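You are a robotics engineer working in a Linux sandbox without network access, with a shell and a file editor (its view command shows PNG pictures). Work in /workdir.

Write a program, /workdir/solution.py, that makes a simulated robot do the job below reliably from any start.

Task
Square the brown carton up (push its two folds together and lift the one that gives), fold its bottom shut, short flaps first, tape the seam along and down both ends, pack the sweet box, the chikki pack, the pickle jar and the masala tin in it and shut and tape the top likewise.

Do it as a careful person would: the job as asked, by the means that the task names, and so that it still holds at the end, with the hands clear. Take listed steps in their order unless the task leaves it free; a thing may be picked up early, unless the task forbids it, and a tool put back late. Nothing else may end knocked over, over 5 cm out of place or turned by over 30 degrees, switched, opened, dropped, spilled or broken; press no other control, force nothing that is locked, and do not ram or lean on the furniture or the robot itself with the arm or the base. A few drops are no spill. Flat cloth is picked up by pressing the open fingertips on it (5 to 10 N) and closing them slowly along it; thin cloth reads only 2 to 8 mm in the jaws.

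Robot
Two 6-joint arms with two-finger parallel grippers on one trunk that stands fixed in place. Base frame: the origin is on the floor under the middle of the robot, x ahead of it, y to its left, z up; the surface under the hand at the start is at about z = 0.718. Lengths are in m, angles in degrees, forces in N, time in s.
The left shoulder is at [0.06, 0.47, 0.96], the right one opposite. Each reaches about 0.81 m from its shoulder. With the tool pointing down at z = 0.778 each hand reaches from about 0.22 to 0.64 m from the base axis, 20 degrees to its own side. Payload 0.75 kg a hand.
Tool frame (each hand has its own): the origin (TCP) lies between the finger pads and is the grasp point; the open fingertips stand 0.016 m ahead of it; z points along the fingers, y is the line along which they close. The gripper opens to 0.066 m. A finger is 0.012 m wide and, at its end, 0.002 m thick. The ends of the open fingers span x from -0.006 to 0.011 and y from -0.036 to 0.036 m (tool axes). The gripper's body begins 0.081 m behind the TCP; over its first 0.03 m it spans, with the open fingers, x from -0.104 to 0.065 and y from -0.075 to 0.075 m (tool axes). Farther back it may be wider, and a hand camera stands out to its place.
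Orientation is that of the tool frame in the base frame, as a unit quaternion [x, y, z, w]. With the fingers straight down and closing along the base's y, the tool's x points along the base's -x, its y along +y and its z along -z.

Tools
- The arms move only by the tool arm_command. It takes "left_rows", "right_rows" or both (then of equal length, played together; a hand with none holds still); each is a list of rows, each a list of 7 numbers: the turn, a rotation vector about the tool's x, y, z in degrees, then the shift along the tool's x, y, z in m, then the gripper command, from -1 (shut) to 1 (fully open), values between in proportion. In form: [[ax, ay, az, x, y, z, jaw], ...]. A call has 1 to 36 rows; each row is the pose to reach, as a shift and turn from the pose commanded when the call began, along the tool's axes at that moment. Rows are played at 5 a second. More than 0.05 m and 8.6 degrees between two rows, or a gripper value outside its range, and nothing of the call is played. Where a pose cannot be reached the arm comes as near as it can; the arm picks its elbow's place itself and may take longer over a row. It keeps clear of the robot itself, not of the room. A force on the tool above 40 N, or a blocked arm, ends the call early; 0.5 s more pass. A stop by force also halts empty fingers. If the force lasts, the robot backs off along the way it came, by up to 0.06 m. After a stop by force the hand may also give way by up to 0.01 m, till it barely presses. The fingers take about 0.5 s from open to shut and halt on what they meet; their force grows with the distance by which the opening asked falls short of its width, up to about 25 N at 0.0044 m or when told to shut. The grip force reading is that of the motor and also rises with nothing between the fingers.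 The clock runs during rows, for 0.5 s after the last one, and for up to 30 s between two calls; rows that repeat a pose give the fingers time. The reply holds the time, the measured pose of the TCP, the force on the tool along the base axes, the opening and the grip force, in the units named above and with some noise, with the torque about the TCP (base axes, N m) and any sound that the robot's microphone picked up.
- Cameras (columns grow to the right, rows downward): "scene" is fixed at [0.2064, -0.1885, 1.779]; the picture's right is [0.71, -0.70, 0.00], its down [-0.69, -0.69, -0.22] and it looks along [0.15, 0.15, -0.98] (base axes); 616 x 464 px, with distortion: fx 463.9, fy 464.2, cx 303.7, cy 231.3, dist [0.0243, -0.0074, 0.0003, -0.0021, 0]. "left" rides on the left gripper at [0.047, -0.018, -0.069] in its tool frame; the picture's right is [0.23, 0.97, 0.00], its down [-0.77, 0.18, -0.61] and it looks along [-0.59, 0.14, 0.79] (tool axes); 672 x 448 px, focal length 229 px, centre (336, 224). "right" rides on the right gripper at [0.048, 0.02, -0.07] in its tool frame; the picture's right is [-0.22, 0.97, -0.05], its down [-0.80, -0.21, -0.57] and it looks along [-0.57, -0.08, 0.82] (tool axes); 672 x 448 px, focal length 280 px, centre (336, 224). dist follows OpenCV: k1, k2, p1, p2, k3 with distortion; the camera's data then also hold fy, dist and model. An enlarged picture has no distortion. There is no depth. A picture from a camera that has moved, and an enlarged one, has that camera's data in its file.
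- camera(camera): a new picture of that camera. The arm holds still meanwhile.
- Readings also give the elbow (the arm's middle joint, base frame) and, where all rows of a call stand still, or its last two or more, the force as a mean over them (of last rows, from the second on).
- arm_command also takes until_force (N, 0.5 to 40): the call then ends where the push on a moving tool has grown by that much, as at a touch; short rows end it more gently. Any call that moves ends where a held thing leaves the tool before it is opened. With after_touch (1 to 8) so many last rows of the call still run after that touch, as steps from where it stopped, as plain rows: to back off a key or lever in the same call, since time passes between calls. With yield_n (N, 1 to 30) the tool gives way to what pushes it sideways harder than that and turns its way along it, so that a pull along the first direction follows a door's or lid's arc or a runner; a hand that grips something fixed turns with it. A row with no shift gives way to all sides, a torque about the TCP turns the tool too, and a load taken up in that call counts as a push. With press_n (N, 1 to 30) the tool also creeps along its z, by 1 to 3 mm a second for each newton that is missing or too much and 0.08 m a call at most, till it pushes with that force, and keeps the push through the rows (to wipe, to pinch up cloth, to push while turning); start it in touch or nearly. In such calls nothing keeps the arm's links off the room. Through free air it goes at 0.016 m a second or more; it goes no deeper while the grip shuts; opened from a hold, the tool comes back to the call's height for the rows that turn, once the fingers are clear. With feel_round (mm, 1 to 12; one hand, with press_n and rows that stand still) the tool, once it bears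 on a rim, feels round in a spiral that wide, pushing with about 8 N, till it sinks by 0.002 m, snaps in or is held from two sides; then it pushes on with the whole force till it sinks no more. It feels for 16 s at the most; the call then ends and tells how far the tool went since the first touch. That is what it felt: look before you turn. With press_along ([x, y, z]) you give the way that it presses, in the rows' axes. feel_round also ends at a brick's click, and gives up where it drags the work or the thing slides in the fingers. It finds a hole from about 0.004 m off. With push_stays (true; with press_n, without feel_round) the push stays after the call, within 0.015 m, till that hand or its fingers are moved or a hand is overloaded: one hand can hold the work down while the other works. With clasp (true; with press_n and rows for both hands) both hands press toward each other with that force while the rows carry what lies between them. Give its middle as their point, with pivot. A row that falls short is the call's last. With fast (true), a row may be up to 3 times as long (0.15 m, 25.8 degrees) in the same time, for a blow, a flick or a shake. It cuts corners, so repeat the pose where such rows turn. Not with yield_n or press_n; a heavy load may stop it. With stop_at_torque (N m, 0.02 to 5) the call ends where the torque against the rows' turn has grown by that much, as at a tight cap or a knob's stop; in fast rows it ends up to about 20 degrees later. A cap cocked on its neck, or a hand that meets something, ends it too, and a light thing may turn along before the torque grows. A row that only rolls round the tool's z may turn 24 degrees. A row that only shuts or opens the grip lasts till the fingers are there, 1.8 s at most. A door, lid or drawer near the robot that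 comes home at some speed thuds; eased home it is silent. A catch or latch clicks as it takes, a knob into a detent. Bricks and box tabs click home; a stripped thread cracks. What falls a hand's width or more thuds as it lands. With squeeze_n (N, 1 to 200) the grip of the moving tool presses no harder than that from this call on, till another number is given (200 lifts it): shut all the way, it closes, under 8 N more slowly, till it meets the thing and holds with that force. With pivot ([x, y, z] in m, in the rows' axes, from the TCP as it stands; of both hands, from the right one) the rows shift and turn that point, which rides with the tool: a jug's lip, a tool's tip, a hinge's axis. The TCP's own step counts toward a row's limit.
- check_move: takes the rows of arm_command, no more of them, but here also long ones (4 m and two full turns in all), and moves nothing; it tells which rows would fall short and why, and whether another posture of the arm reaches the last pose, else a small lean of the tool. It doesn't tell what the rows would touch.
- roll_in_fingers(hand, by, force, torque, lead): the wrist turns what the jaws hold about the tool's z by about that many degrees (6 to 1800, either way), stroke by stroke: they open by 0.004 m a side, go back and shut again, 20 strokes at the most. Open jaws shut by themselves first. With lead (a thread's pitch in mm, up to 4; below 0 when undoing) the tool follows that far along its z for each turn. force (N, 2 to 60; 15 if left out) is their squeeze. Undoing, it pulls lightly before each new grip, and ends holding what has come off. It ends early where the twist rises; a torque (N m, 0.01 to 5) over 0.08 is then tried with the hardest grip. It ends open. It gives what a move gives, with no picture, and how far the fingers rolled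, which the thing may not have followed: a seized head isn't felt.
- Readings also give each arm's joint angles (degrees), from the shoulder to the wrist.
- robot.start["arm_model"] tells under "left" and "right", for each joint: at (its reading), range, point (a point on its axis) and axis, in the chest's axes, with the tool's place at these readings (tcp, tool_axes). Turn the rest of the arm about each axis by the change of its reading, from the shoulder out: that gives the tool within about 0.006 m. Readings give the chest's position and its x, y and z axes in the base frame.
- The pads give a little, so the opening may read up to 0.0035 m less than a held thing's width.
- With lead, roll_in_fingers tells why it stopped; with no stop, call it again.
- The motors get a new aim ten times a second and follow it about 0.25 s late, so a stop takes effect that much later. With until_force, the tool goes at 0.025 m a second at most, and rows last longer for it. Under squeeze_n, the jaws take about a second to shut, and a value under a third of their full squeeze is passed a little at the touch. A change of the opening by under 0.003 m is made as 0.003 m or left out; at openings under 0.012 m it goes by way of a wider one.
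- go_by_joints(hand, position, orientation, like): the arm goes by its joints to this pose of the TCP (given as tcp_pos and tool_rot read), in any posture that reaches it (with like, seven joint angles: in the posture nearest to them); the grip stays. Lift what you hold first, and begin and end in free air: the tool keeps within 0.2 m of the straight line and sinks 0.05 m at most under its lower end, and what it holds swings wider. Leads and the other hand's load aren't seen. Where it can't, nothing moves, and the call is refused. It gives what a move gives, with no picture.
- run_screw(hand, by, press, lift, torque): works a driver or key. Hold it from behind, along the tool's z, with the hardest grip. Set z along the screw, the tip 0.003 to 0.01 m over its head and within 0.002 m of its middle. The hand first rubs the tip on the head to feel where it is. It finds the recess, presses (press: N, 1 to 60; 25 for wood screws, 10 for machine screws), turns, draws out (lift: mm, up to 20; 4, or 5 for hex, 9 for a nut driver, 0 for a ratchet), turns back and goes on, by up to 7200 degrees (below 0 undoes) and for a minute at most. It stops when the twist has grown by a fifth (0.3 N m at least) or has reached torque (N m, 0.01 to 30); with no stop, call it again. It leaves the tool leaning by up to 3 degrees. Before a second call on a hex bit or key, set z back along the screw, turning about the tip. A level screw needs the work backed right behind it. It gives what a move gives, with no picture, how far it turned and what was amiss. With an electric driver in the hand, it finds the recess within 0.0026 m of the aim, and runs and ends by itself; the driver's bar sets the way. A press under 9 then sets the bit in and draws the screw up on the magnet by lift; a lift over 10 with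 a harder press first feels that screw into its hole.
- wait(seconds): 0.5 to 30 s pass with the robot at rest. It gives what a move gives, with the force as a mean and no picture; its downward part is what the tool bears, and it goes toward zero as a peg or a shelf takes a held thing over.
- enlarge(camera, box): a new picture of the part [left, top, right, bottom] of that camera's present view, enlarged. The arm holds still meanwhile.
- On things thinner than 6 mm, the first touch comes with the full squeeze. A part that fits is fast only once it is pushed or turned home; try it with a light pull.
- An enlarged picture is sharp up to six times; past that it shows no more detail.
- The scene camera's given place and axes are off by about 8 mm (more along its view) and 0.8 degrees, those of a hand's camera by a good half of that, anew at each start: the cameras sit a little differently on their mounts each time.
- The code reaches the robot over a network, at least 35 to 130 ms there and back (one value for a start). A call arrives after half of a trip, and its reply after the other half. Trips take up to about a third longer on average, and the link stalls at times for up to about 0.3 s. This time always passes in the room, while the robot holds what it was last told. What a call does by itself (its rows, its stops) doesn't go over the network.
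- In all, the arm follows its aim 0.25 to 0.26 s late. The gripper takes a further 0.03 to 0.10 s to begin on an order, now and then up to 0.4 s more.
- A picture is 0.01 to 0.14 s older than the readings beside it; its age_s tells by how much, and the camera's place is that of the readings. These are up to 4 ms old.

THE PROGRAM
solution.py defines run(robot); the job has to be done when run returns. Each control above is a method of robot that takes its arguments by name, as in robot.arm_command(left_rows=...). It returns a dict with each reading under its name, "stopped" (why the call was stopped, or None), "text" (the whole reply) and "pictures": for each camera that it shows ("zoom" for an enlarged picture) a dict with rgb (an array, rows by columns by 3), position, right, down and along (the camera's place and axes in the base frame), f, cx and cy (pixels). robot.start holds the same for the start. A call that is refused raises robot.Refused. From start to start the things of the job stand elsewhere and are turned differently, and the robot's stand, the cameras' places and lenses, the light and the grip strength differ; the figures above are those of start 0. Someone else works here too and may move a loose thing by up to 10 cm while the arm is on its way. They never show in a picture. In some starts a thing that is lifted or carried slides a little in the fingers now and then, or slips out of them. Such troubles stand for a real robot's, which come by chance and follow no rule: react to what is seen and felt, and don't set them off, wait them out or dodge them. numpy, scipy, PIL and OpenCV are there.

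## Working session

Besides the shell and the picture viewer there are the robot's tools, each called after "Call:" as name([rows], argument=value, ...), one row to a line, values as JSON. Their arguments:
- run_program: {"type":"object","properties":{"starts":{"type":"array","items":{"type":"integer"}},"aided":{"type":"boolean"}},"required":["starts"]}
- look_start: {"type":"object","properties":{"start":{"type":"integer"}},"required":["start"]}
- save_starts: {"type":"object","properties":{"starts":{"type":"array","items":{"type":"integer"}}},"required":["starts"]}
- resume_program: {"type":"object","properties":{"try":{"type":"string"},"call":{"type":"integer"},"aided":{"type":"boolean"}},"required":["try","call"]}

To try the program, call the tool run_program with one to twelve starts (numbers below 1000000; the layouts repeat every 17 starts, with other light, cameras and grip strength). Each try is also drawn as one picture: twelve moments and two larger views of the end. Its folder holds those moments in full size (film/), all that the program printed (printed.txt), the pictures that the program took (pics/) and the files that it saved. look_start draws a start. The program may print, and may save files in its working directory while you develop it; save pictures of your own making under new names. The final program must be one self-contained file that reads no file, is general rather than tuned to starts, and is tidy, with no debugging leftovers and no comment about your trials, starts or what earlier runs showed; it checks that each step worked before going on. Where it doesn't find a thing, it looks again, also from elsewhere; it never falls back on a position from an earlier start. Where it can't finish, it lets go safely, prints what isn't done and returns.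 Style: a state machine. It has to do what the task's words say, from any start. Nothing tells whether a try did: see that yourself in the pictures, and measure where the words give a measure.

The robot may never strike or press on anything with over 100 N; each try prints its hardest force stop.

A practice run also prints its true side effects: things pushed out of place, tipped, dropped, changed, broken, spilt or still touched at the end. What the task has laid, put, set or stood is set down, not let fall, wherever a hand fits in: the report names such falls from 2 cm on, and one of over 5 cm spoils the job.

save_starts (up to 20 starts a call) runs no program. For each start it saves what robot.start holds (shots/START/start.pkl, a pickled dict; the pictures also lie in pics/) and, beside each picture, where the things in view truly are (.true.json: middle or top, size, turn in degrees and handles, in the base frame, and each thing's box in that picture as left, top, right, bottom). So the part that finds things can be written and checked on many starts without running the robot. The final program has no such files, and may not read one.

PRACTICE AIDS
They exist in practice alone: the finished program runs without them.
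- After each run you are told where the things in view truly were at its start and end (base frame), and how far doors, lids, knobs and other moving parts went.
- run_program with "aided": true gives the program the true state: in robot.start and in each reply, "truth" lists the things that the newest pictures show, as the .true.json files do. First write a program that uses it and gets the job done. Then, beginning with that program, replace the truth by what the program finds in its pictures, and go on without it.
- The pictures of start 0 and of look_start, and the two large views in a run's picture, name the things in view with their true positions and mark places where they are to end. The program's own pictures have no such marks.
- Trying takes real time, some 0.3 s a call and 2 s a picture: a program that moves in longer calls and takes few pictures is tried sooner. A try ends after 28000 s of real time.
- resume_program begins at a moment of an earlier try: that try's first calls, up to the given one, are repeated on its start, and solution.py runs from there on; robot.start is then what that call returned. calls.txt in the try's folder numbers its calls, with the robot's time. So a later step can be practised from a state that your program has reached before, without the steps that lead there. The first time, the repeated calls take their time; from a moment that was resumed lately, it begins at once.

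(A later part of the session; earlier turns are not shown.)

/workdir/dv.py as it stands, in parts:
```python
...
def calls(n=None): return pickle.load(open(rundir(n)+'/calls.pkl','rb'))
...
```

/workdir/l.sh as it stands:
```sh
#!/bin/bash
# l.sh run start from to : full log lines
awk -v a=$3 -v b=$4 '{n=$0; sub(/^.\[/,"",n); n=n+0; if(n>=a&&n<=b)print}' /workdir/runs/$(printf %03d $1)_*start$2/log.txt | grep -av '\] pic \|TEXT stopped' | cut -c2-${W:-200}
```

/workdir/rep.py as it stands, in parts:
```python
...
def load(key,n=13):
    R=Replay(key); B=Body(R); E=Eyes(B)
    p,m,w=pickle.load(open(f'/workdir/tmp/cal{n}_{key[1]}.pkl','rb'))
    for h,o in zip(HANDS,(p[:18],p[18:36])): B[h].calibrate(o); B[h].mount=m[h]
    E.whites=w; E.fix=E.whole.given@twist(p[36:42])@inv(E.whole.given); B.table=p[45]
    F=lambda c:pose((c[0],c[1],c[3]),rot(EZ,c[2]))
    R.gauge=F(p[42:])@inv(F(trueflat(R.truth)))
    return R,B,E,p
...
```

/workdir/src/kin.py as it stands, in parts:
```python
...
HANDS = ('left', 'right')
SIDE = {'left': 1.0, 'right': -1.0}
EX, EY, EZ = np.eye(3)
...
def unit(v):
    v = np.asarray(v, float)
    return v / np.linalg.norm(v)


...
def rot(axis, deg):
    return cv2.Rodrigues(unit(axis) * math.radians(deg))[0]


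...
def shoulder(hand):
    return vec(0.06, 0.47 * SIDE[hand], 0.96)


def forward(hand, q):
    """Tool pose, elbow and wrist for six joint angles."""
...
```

View /workdir/tmp/a.png

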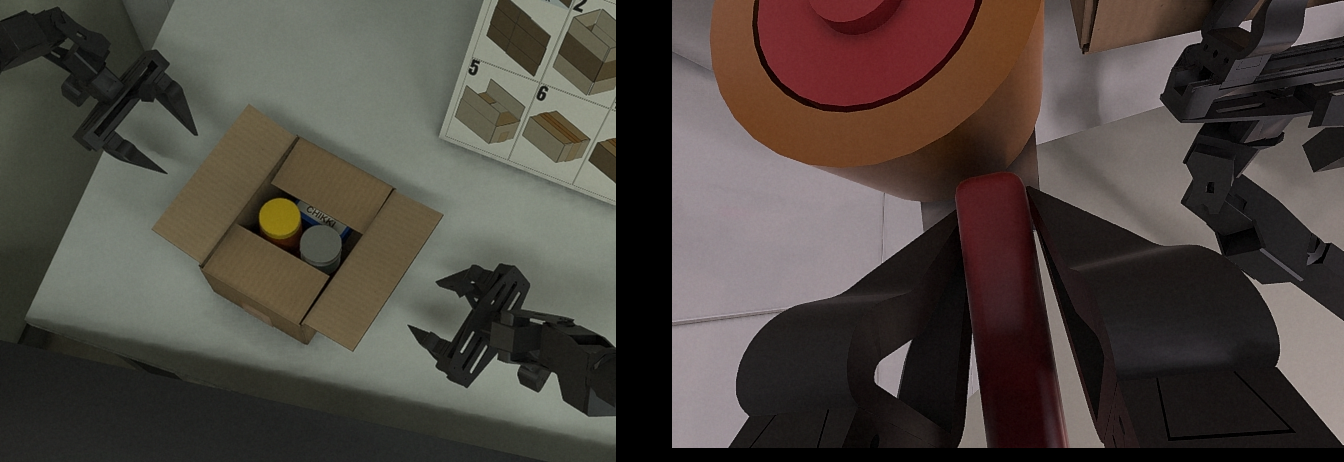

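```bash
cd /workdir && cat > tmp/t.py <<'E'
import sys; sys.path.insert(0,'/workdir')
from dv import *
def jac(hand,q):
    T, elbow, wrist = forward(hand, q); top, side = shoulder(hand), SIDE[hand]
    out = rot(EZ, -side * q[0]) @ EX; fore = unit(wrist - elbow); pitch = np.cross(EZ, out)
    ax=(-side * EZ, pitch, pitch, -side * fore, rot(fore, -side * q[3]) @ pitch, -side * T[:3, 2]); pt=(top, top, elbow, wrist, wrist, wrist)
    return np.array([np.r_[np.cross(a,T[:3,3]-p),a] for a,p in zip(ax,pt)]), out @ (elbow - top + 0.65 * (wrist - elbow) + 0.06 * T[:3, 2]), out@(wrist-elbow+0.1*T[:3,2])
D=[]
for d in glob.glob('/workdir/runs/06[3467]_*'):
    c=pickle.load(open(d+'/calls.pkl','rb'))
    for i,(n,k,r) in enumerate(c):
        for h in HANDS:
            if h+'_rows' in k and h+'_tcp_pos' in r:
                q=np.delete(r[h+'_joint angles'],2); J,g,g2=jac(h,q); W=np.r_[r[h+'_wrist_force'],r[h+'_ft_torque']]
                D.append(np.r_[q,np.linalg.norm(W[:3]),J@W,g,g2,int(d.split('start')[1]),h=='left',int(d.split('/')[-1][:3])])
D=np.array(D)
for lo in range(25,100,5):
    m=(D[:,2]>=lo)&(D[:,2]<lo+5)
    if m.any(): print(lo,m.sum(),np.percentile(D[m,6],[50,90,100]).round(),np.percentile(np.abs(D[m,7:13]),90,axis=0).round(2))
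F=D[D[:,-1]<66]
for s in np.unique(F[:,15]):
    print(s,[np.percentile(np.abs(F[(F[:,15]==s)&(F[:,16]==l),7:10]),85,axis=0).round(1) for l in (1,0)])
E
python3 tmp/t.py
```

```text
25 4 [26. 31. 31.] [3.41 5.03 6.4  0.25 5.67 0.11]
30 38 [29. 32. 34.] [4.35 4.18 6.4  0.36 6.07 0.07]
35 33 [28. 32. 34.] [4.49 3.68 6.53 0.43 5.52 0.09]
40 42 [26. 30. 31.] [3.14 4.19 6.61 0.52 5.35 0.08]
45 53 [25. 28. 31.] [2.53 3.75 6.56 0.62 5.09 0.07]
50 66 [23. 27. 29.] [2.6  3.54 6.13 0.49 4.65 0.09]
55 103 [18. 24. 27.] [1.67 4.45 5.99 0.47 4.47 0.07]
60 76 [19. 24. 25.] [2.46 3.46 6.02 0.82 4.24 0.1 ]
65 76 [18. 23. 27.] [2.26 4.73 5.76 0.85 4.18 0.1 ]
70 96 [18. 22. 25.] [2.23 4.04 5.83 0.78 3.86 0.13]
75 76 [16. 20. 22.] [2.13 4.56 5.1  0.72 3.45 0.11]
80 137 [14. 18. 22.] [1.61 3.27 4.91 0.61 3.17 0.09]
85 218 [11. 18. 32.] [1.58 3.53 4.46 0.56 3.14 0.09]
90 144 [12. 17. 27.] [1.89 4.6  5.01 0.72 2.99 0.12]
95 109 [12. 17. 30.] [1.87 3.98 4.96 0.73 2.95 0.12]
0.0 [array([2.2, 2.1, 5.1]), array([1.5, 1.9, 5.6])]
1.0 [array([1.7, 2.6, 4.9]), array([1.3, 2.4, 4.7])]
3.0 [array([2.2, 2.5, 4.6]), array([1. , 1.8, 4.6])]
4.0 [array([2.1, 3.2, 5. ]), array([1.5, 2. , 5.4])]
5.0 [array([2.2, 3. , 5.4]), array([1.6, 1.5, 4.7])]
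6.0 [array([2.4, 3.4, 4.5]), array([1.1, 1.7, 4.2])]
7.0 [array([1.5, 2. , 3.9]), array([1.8, 1.5, 5.1])]
9.0 [array([1.5, 2.4, 4.5]), array([1.3, 1.9, 4.5])]
10.0 [array([1.9, 3.3, 5.8]), array([1.5, 1.9, 4.7])]
11.0 [array([1.7, 2.7, 5.7]), array([1.5, 2.8, 4.7])]
12.0 [array([1.5, 2.2, 4.9]), array([1.6, 2. , 5.5])]
13.0 [array([2.2, 3.8, 3.4]), array([2.2, 1.8, 5.2])]
25.0 [array([2.1, 3.7, 5.4]), array([1.8, 1.8, 4.3])]
36.0 [array([1.8, 3.2, 4.4]), array([1.5, 2.8, 5.5])]
```

```bash
cd /workdir && sed -i 's/np.cross(a,T\[:3,3\]-p),a\]/np.cross(a,wrist-p),a]/' tmp/t.py && python3 tmp/t.py | cut -c1-80 | head -15; ./l.sh 67 6 328 388 | grep -a "roll\|HEARD" | sed 's/C?*([-0-9 ]*) y.*//; s/ roll R//; s/w2.//' | tr '\n' ' ' | sed 's/\[[0-9]*\] HEARD //g'
```

```text
25 4 [26. 31. 31.] [0.87 1.55 1.05 0.17 0.42 0.11]
30 38 [29. 32. 34.] [0.57 2.62 0.97 0.15 0.36 0.07]
35 33 [28. 32. 34.] [0.56 2.86 0.96 0.15 0.39 0.09]
40 42 [26. 30. 31.] [0.68 4.93 1.96 0.15 0.38 0.08]
45 53 [25. 28. 31.] [0.57 4.59 1.75 0.13 0.42 0.07]
50 66 [23. 27. 29.] [0.78 3.93 1.88 0.13 0.39 0.09]
55 103 [18. 24. 27.] [0.73 4.32 2.09 0.13 0.4  0.07]
60 76 [19. 24. 25.] [2.45 4.25 1.92 0.16 0.4  0.1 ]
65 76 [18. 23. 27.] [0.8  6.31 2.54 0.22 0.41 0.1 ]
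70 96 [18. 22. 25.] [1.78 4.6  2.37 0.18 0.41 0.13]
75 76 [16. 20. 22.] [1.47 5.34 2.32 0.17 0.41 0.11]
80 137 [14. 18. 22.] [0.71 3.84 2.27 0.13 0.4  0.09]
85 218 [11. 18. 32.] [0.96 3.9  2.26 0.14 0.41 0.09]
90 144 [12. 17. 27.] [1.14 4.28 2.3  0.14 0.42 0.12]
95 109 [12. 17. 30.] [1.08 3.8  2.24 0.16 0.39 0.12]
[328](506 -109 370)e(-0 -0 2)F(-0 -0 2)  [329](550 -123 317)e(-1 -2 1)F(-21 -8 -10)  [331](540 -117 306)e(2 -1 -5)F(23 12 -1)  [333](538 -117 307)e(1 -1 -5)F(-4 -1 -11)  [334](539 -117 311)e(1 -1 -1)F(4 2 -11)  [335](539 -116 312)e(1 -1 0)F(21 10 -2)  rip [336](526 -110 312)e(-6 4 0)F(26 7 -2)  rip [337](521 -108 329)e(-8 5 -4)F(8 -1 -12)  rip [338](513 -105 348)e(-7 6 -5)F(21 5 -4)  [339](528 -114 357)e(-2 -0 4)F(-19 -9 -11)  [340](503 -107 380)e(-0 -0 -1)F(20 10 3)  [341](485 -102 380)e(-1 0 -2)F(19 11 1)  [342](482 -101 378)e(-0 0 2)F(19 9 3)  [344](480 -101 384)e(-1 -1 2)F(-14 -9 -13)  [345](481 -99 383)e(-0 1 -0)F(-16 -10 -12)  rip [346](483 -98 375)e(1 2 -1)F(9 4 15)  [347](465 -97 375)e(4 -2 -1)F(14 9 11)  [348](465 -97 375)e(3 -2 -1)F(13 8 12)  rip [349](462 -95 382)e(-0 1 -1)F(-4 -3 -12)  [351](463 -93 381)e(1 2 -2)F(16 11 2)  [352](462 -95 379)e(1 -0 -3)F(18 13 3)  [353](463 -96 382)e(1 -1 -1)F(6 4 -9)  [354](461 -95 383)e(-1 -0 0)F(7 4 -8)  [355](460 -95 376)e(-2 -0 -1)F(11 6 8)  rip [356](444 -91 376)e(2 -2 -1)F(14 8 9)  rip [357](419 -85 376)e(2 -2 -1)F(13 8 9)  [360](393 -75 381)e(-0 1 -1)F(14 11 2)  [362](392 -75 381)e(-1 2 -2)F(14 13 2)  [363](393 -77 383)e(-0 0 0)F(13 12 1)  rip [364](392 -79 376)e(-1 -1 -1)F(6 7 7)  rip [365](370 -73 375)e(1 -2 -2)F(10 10 8)  rip [366](346 -67 374)e(2 -2 -2)F(9 9 8)  rip [367](322 -60 374)e(2 -1 -2)F(9 9 8)  rip [368](298 -52 373)e(2 -0 -2)F(8 10 5)  rip [369](274 -46 372)e(2 -1 -2)F(7 11 6)  rip, rip [370](249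 -40 372)e(2 -1 -2)F(6 11 6)  [371](243 -38 380)e(-0 -0 -4)F(2 4 -11)  [372](138 -11 339)e(2 -2 -1)F(4 -12 -6)  [373](117 -6 281)e(0 -2 -0)F(2 -1 0)  [374](120 -6 280)e(-1 -1 -0)F(-5 9 -5)  [376](116 -5 282)e(0 -2 -0)F(5 -11 -2)  [377](115 -4 283)e(-0 0 -0)F(4 -12 -2)  rip [378](121 -5 283)e(-1 1 -1)F(-11 14 -8)  rip [379](133 -7 276)e(0 1 -1)F(-10 16 -7)  rip [380](144 -10 269)e(3 1 -2)F(-9 16 -8)  [381](145 -10 269)e(3 0 -2)F(-7 14 -9)  [382](157 -14 280)e(3 -0 -3)F(-8 13 -10)  [383](169 -18 288)e(4 -1 -4)F(-6 8 -11)  snap [384](181 -22 296)e(3 -1 -4)F(-7 5 -11)  [385](174 -20 303)e(-0 -1 -4)F(-2 4 -12)  [386](174 -20 354)e(0 -1 -5)F(-0 3 -12)  [387](203 -26 424)e(-1 1 -3)F(-0 2 -12)  
```

```bash
cd /workdir && wc -l src/*.py && cat src/arms.py
```

```text
   336 src/arms.py
    66 src/arms0.py
   240 src/dev.py
     2 src/devcal.py
   234 src/drv.py
   339 src/eyes.py
   893 src/job.py
   147 src/kin.py
     9 src/main.py
   296 src/vis.py
  2562 total


# ---------------------------------------------------------------- the arms

class Trouble(Exception):
    """A step did not go as planned."""


TIP = vec(0.004, 0.0, 0.016)
TIP_FRONT, TIP_BACK = vec(0.0093, 0.0, 0.016), vec(-0.001, 0.0, 0.016)  # the corners toward and away from the camera
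OPEN = 0.066
TABLE = 0.72
STIFFNESS = vec(220, 160, 400, 55, 120, 23)
PLATFORM = (pose((-0.1, 0, 0.81)), vec(0.28, 0.61, 0.025))


def twist(p):
    return pose(p[:3], cv2.Rodrigues(np.radians(p[3:6]))[0])


def hand_balls(width):
    """Balls (x, y, z, radius) that fill the gripper, in the tool's axes."""
    balls = [(0.054, 0, -0.082, 0.017), (0.03, 0, -0.09, 0.012), (-0.03, 0, -0.1, 0.016), (-0.055, 0, -0.125, 0.018),
             (-0.075, 0, -0.122, 0.026), (-0.097, 0, -0.113, 0.026), (0, 0, -0.125, 0.034), (0, 0, -0.16, 0.034)]
    balls += [(0, y, -0.092, 0.024) for y in (-0.058, -0.03, 0, 0.03, 0.058)]
    finger = [(0.004, 0.001, 0.012, 0.004), (0.004, 0.004, 0.001, 0.008), (0.003, 0.008, -0.013, 0.011),
              (0.01, 0.012, -0.03, 0.011), (-0.007, 0.012, -0.03, 0.011), (0.016, 0.016, -0.053, 0.015), (-0.015, 0.016, -0.055, 0.015)]
    return np.array(balls + [(x, s * (y + width / 2), z, r) for x, y, z, r in finger for s in (1, -1)])


def box_gap(balls, box):
    """The least distance from balls to a box, given as its pose and half sizes."""
    d = np.abs((balls[:, :3] - box[0][:3, 3]) @ box[0][:3, :3]) - box[1]
    return (np.linalg.norm(np.maximum(d, 0), axis=1) + np.minimum(d.max(1), 0) - balls[:, 3]).min()


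def ball_gap(a, b):
    return (np.linalg.norm(a[:, None, :3] - b[:, :3], axis=2) - a[:, None, 3] - b[:, 3]).min()


class Arm:
    """One arm: its readings, how it truly stands, and how it answers a command."""

    def __init__(self, hand):
        self.hand = hand
        self.calibrate(np.zeros(18))
        self.bracket = self.mount = np.eye(4)
        self.jaw = 1.0
        self.way = np.zeros(6)
        self.trim = np.zeros(6)
        self.weight = (0.0, np.zeros(3))
        self.push = (np.zeros(3), TIP)
        self.held = np.zeros((0, 4))
        self.sure = False

    def calibrate(self, p):
        at = pose(shoulder(self.hand))
        self.base, self.zero, self.flange = at @ twist(p[:6]) @ inv(at), p[6:12], twist(p[12:18])

    def read(self, reply):
        h = self.hand
        self.q = np.delete(np.asarray(reply[h + '_joint angles'], float), 2)
        self.reading = pose(reply[h + '_tcp_pos'], Rotation.from_quat(reply[h + '_tool_rot']).as_matrix())
        self.width = reply[h + '_grip_width']

    def tool_at(self, q):
        return self.base @ forward(self.hand, q + self.zero)[0] @ self.flange

    def truly(self, q, reading):
        return self.base @ forward(self.hand, q + self.zero)[0] @ inv(forward(self.hand, q)[0]) @ reading @ self.flange

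    @property
    def tool(self):
        """Where the tool truly is."""
        return self.truly(self.q, self.reading)

    @property
    def aim(self):
        """Where the tool is meant to be."""
        return self.tool_at(self.goal)

    def solutions(self, T):
        found = postures(self.hand, inv(self.base) @ T @ inv(self.flange))
        return [q - self.zero for q in found if slack(q - self.zero) > 1.5 and q[2] > 20]

    def follow(self, poses, q):
        """The joint path through poses from q on, or None where the arm can't keep to it."""
        path = []
        for T in poses:
            found = self.solutions(T)
            if not found:
                return None
            near = min(found, key=lambda s: np.abs(s - q).sum())
            if np.abs(near - q).max() > 45:
                return None
            path.append(q := near)
        return path

    def balls(self, q, width=None):
        T, elbow, wrist = forward(self.hand, q + self.zero)
        own = np.vstack([hand_balls(self.width if width is None else width), self.held])
        links = [(*(elbow + (wrist - elbow) * t), r) for t, r in ((0, 0.055), (0.2, 0.04), (0.4, 0.03), (0.6, 0.035), (0.8, 0.042), (1, 0.042))]
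        balls = np.vstack([np.c_[apply(T, own[:, :3]), own[:, 3]], links])
        balls[:, :3] = apply(self.base, balls[:, :3])
        return balls

    def order(self, q):
        """The pose to command so that the soft, rubbing joints come to q, bearing the load and the push."""
        self.way = np.clip(self.way + (q - self.goal) / 0.15, -1, 1)
        self.trim *= math.exp(-np.abs(q - self.goal).max() / 25)
        self.goal = q
        T, elbow, wrist = forward(self.hand, q)
        top, side = shoulder(self.hand), SIDE[self.hand]
        out = rot(EZ, -side * q[0]) @ EX
        fore = unit(wrist - elbow)
        pitch = np.cross(EZ, out)
        lever = out @ (elbow - top + 0.65 * (wrist - elbow) + 0.06 * T[:3, 2])
        sag = vec(0, 3.7 * lever, 1.0 * out @ (wrist - elbow), 0, 0.2 * out @ T[:3, 2], 0)
        rub = vec(0.14, 0.29 + 2.1 * abs(lever), 0.33, 0.15, 0.25, 0.1)
        joints = zip((-side * EZ, pitch, pitch, -side * fore, rot(fore, -side * q[3]) @ pitch, -side * T[:3, 2]),
                     (top, top, elbow, wrist, wrist, wrist))
        efforts = [(self.weight[0] * EZ, apply(T, self.weight[1])), (self.push[0], apply(T, self.push[1]))]
        torque = np.array([sum(axis @ np.cross(at - point, force) for force, at in efforts) for axis, point in joints])
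        return forward(self.hand, q - sag + rub * self.way + self.trim + np.degrees(torque / STIFFNESS))[0]


class Body:
    """Both arms, moved in true base coordinates."""

    def __init__(self, robot):
        self.robot = robot
        self.arms = {h: Arm(h) for h in HANDS}
        self.table = TABLE
        self.things = {}
        self.sounds = ''
        self.take(robot.start)
        for arm in self.arms.values():
            self.guess_command(arm)

    def __getitem__(self, hand):
        return self.arms[hand]

    def take(self, reply):
        self.reply = reply
        self.sounds += f"{reply.get('heard') or ''} "
        for arm in self.arms.values():
            arm.read(reply)

    @staticmethod
    def guess_command(arm):
        arm.goal, arm.way, arm.trim, arm.sure = arm.q, np.zeros(6), np.zeros(6), False
        arm.push = (np.zeros(3), TIP)
        arm.command = arm.order(arm.q)

    def rest(self, seconds=0.5):
        self.take(self.robot.wait(seconds=seconds))

    def play(self, paths, **options):
        """Send joint paths of equal length, one row for each posture unless the step is too long."""
        orders = {h: [self[h].command] + [self[h].order(q) for q in path] for h, path in paths.items()}
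        rows = {h: [] for h in paths}
        for i in range(len(next(iter(paths.values())))):
            gaps = [gap(o[i], o[i + 1]) for o in orders.values()]
            n = max(1, *(math.ceil(max(d / 0.048, a / 8.3)) for d, a in gaps))
            for h, o in orders.items():
                rows[h] += [blend(o[i], o[i + 1], (k + 1) / n) for k in range(n)]
        count = len(next(iter(rows.values())))
        size = math.ceil(count / math.ceil(count / 36))
        for first in range(0, count, size):
            args = {}
            for h in rows:
                steps = [inv(self[h].command) @ T for T in rows[h][first:first + size]]
                args[h + '_rows'] = [np.r_[rotvec(D[:3, :3]), D[:3, 3], self[h].jaw].tolist() for D in steps]
            self.take(self.robot.arm_command(**args, **options))
            for h in rows:
                self[h].command = rows[h][first:first + size][-1]
            stopped = self.reply['stopped']
            if stopped or 'out of reach' in self.reply['text']:
                for h in rows:
                    self.guess_command(self[h])
                    if stopped:
                        self[h].command = self[h].reading
                raise Trouble(f'a move was stopped: {stopped}' if stopped else 'a move fell short')

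    def by_joints(self, hand, q):
        """A short hop that also tells the arm its posture."""
        arm = self[hand]
        T = arm.order(q)
        try:
            self.take(self.robot.go_by_joints(hand=hand, position=T[:3, 3].tolist(), like=np.insert(q, 2, 0).tolist(),
                                              orientation=Rotation.from_matrix(T[:3, :3]).as_quat().tolist()))
            arm.command, arm.sure = T, True
        except self.robot.Refused:
            self.play({hand: [q]})

    def move(self, left=None, right=None, speed=0.08, spin=30.0, settle=0.0, **options):
        """Straight moves through the given poses, both hands in step."""
        ways = {h: [p] if isinstance(p, np.ndarray) else list(p) for h, p in zip(HANDS, (left, right)) if p is not None}
        legs = max(map(len, ways.values()))
        ways = {h: [self[h].aim] + w + w[-1:] * (legs - len(w)) for h, w in ways.items()}
        poses = {h: [] for h in ways}
        for i in range(legs):
            n = max(1, *(math.ceil(5 * max(d / speed, a / spin) - 0.2) for d, a in (gap(w[i], w[i + 1]) for w in ways.values())))
            for h, w in ways.items():
                poses[h] += [blend(w[i], w[i + 1], (k + 1) / n) for k in range(n)]
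        paths = {h: self[h].follow(p, self[h].goal) for h, p in poses.items()}
        for h, path in paths.items():
            if path is None:
                raise Trouble(f'the {h} hand cannot reach along its path')
        self.play(paths, **options)
        if settle:
            self.settle(*ways, within=settle)

    def settle(self, *hands, within=0.0015):
        """In free air, trim the command until the hands are where they are meant to be."""
        for _ in range(3):
            off = [h for h in hands if gap(self[h].tool, self[h].aim)[0] > within]
            if not off:
                break
            for h in off:
                arm = self[h]
                path = arm.follow([arm.tool], arm.q)
                miss = arm.goal - (path[0] if path and abs(arm.q[4]) > 10 else arm.q)
                arm.way = np.where(np.abs(miss) > 0.12, np.sign(miss), arm.way)
                arm.trim = np.clip(arm.trim + 0.8 * miss * (np.abs(miss) > 0.12), -2, 2)
            self.play({h: [self[h].goal] * 2 for h in off})

    def grip(self, opening, *hands, squeeze=200):
        """Set the jaws while the hands stand still."""
        jaw = 2 * opening / OPEN - 1
        hands = [h for h in hands if self[h].jaw != jaw]
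        for h in hands:
            self[h].jaw = jaw
        if hands:
            self.play({h: [self[h].goal] * (4 if opening else 7) for h in hands}, squeeze_n=squeeze)

    def bear(self, hand, force=(0, 0, 0), at=TIP):
        """From the next move on, lean on what the tool's point `at` touches with about this force."""
        self[hand].push = (np.asarray(force, float), at)

    def room(self, hand, q, width=None, skip=(), also=()):
        """The least distance between the arm in posture q and everything else."""
        balls = self[hand].balls(q, width)
        other = self[HANDS[hand == 'left']]
        gaps = [box_gap(balls, box) for name, boxes in self.things.items() if name not in skip for box in boxes]
        gaps += [box_gap(balls, PLATFORM) - 0.005, *(box_gap(balls, box) for box in also)]
        if 'table' not in skip:
            gaps.append((balls[:, 2] - balls[:, 3]).min() - self.table)
        if 'arm' not in skip:
            gaps.append(ball_gap(balls, other.balls(other.goal)) - 0.01)
        return min(gaps)

    def route(self, hand, goal, margin=0.03):
        """Postures between which the arm can swing freely, from where it is to the goal."""
        start = self[hand].goal
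        ends = [(q, min(self.room(hand, q), margin) - 0.003) for q in (start, goal)]

        def free(a, b):
            n = math.ceil(np.abs((b - a) * (1, 1, 1, 0.4, 0.5, 0.4)).max() / 2.5)
            for k in sorted(range(1, n + 1), key=lambda k: -(k & -k)):
                q = a + (b - a) * k / n
                if self.room(hand, q) < min(margin, *(room + 0.0008 * np.abs(q - end).max() for end, room in ends)):
                    return False
            return True

        if free(start, goal):
            return [start, goal]
        rng = np.random.default_rng(0)
        reached = ([[start]], [[goal]])
        for attempt in range(900):
            side = attempt % 2
            way = reached[side][rng.integers(len(reached[side])) if attempt > 60 else 0]
            toward = (goal, start)[side] - way[-1]
            q = way[-1] + toward * rng.uniform(0, 0.7) + rng.normal(0, 1, 6) * vec(10, 8, 10, 15, 15, 15) * min(0.3 + attempt / 80, 2.5)
            q[1] -= rng.uniform(0, 25)
            q = np.clip(q, np.maximum(JOINT_LO + 5, vec(-60, -45, 25, -175, -175, -175)), np.minimum(JOINT_HI - 5, vec(95, 65, 150, 175, 175, 175)))
            if not free(way[-1], q):
                continue
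            reached[side].append(way + [q])
            for rest in sorted(reached[1 - side], key=lambda w: np.abs(w[-1] - q).sum())[:3]:
                if free(q, rest[-1]):
                    whole = (way + [q] + rest[::-1])[::1 - 2 * side]
                    short = [0]
                    while short[-1] < len(whole) - 1:
                        i = short[-1]
                        short.append(next(j for j in range(len(whole) - 1, i, -1) if j == i + 1 or free(whole[i], whole[j])))
                    return [whole[i] for i in short]
        raise Trouble(f'no free way for the {hand} arm')

    def posture_for(self, hand, poses):
        """The joint path through these poses that suits the arm best, or None."""
        arm = self[hand]
        fine = [poses[0]]
        for A, B in zip(poses, poses[1:]):
            d, a = gap(A, B)
            n = max(1, math.ceil(max(d / 0.02, a / 8)))
            fine += [blend(A, B, (k + 1) / n) for k in range(n)]
        paths = [p for p in (arm.follow(fine, q) for q in arm.solutions(poses[0])) if p]
        return min(paths, key=lambda p: np.abs(p[0] - arm.goal).sum() + 2 * abs(p[0][3]) - 60 * min(12, *map(slack, p)), default=None)

    def can(self, hand, poses, skip=(), margin=0.002, also=()):
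        """Whether the open hand can go through these poses with ease, touching only the table and what is skipped."""
        path = self.posture_for(hand, poses)
        return bool(path) and all(slack(q) > 4 and q[2] > 30 for q in path) and all(
            self.room(hand, q, OPEN, (*skip, 'table', 'arm'), also) > margin for q in path[::-1])

    def travel(self, hand, target, then=()):
        """Go round everything to a pose, in a posture from which the poses in `then` can follow; or to a posture."""
        arm = self[hand]
        if target.ndim == 2:
            path = self.posture_for(hand, [target, *then])
            if path is None:
                raise Trouble(f'the {hand} hand cannot reach its work')
            target = path[0]
        if np.abs(target - arm.goal).max() < 0.01:
            return
        if not arm.sure and self.room(hand, arm.goal) > 0.02:
            self.by_joints(hand, arm.goal)
        stops = self.route(hand, target)
        pace = 0.6 if len(arm.held) else 1.0
        path = []
        for a, b in zip(stops, stops[1:]):
            probes = [forward(hand, a + (b - a) * k / 6)[0] for k in range(7)]
            worst = max(max(d / 0.044, t / 7.8) for d, t in map(gap, probes, probes[1:]))
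            n = max(1, math.ceil(max(6 * worst, np.abs(b - a).max() / 10) / pace))
            path += [a + (b - a) * k / n for k in [0.4, *range(1, n), n - 0.3, n]]
        # rows can't take the wrist through its straight posture
        for k, (bent, part) in enumerate(itertools.groupby(path + path[-1:], lambda q: abs(q[4]) > 7)):
            part = list(part)
            if bent and k or not bent and part[-1] is path[-1]:
                self.by_joints(hand, part[0 if bent else -1])
            if bent:
                self.play({hand: part})
        if np.abs(arm.q - arm.goal).max() > 12 or gap(arm.tool, arm.aim)[0] > 0.025:
            self.guess_command(arm)
            raise Trouble(f'the {hand} arm did not arrive')
```

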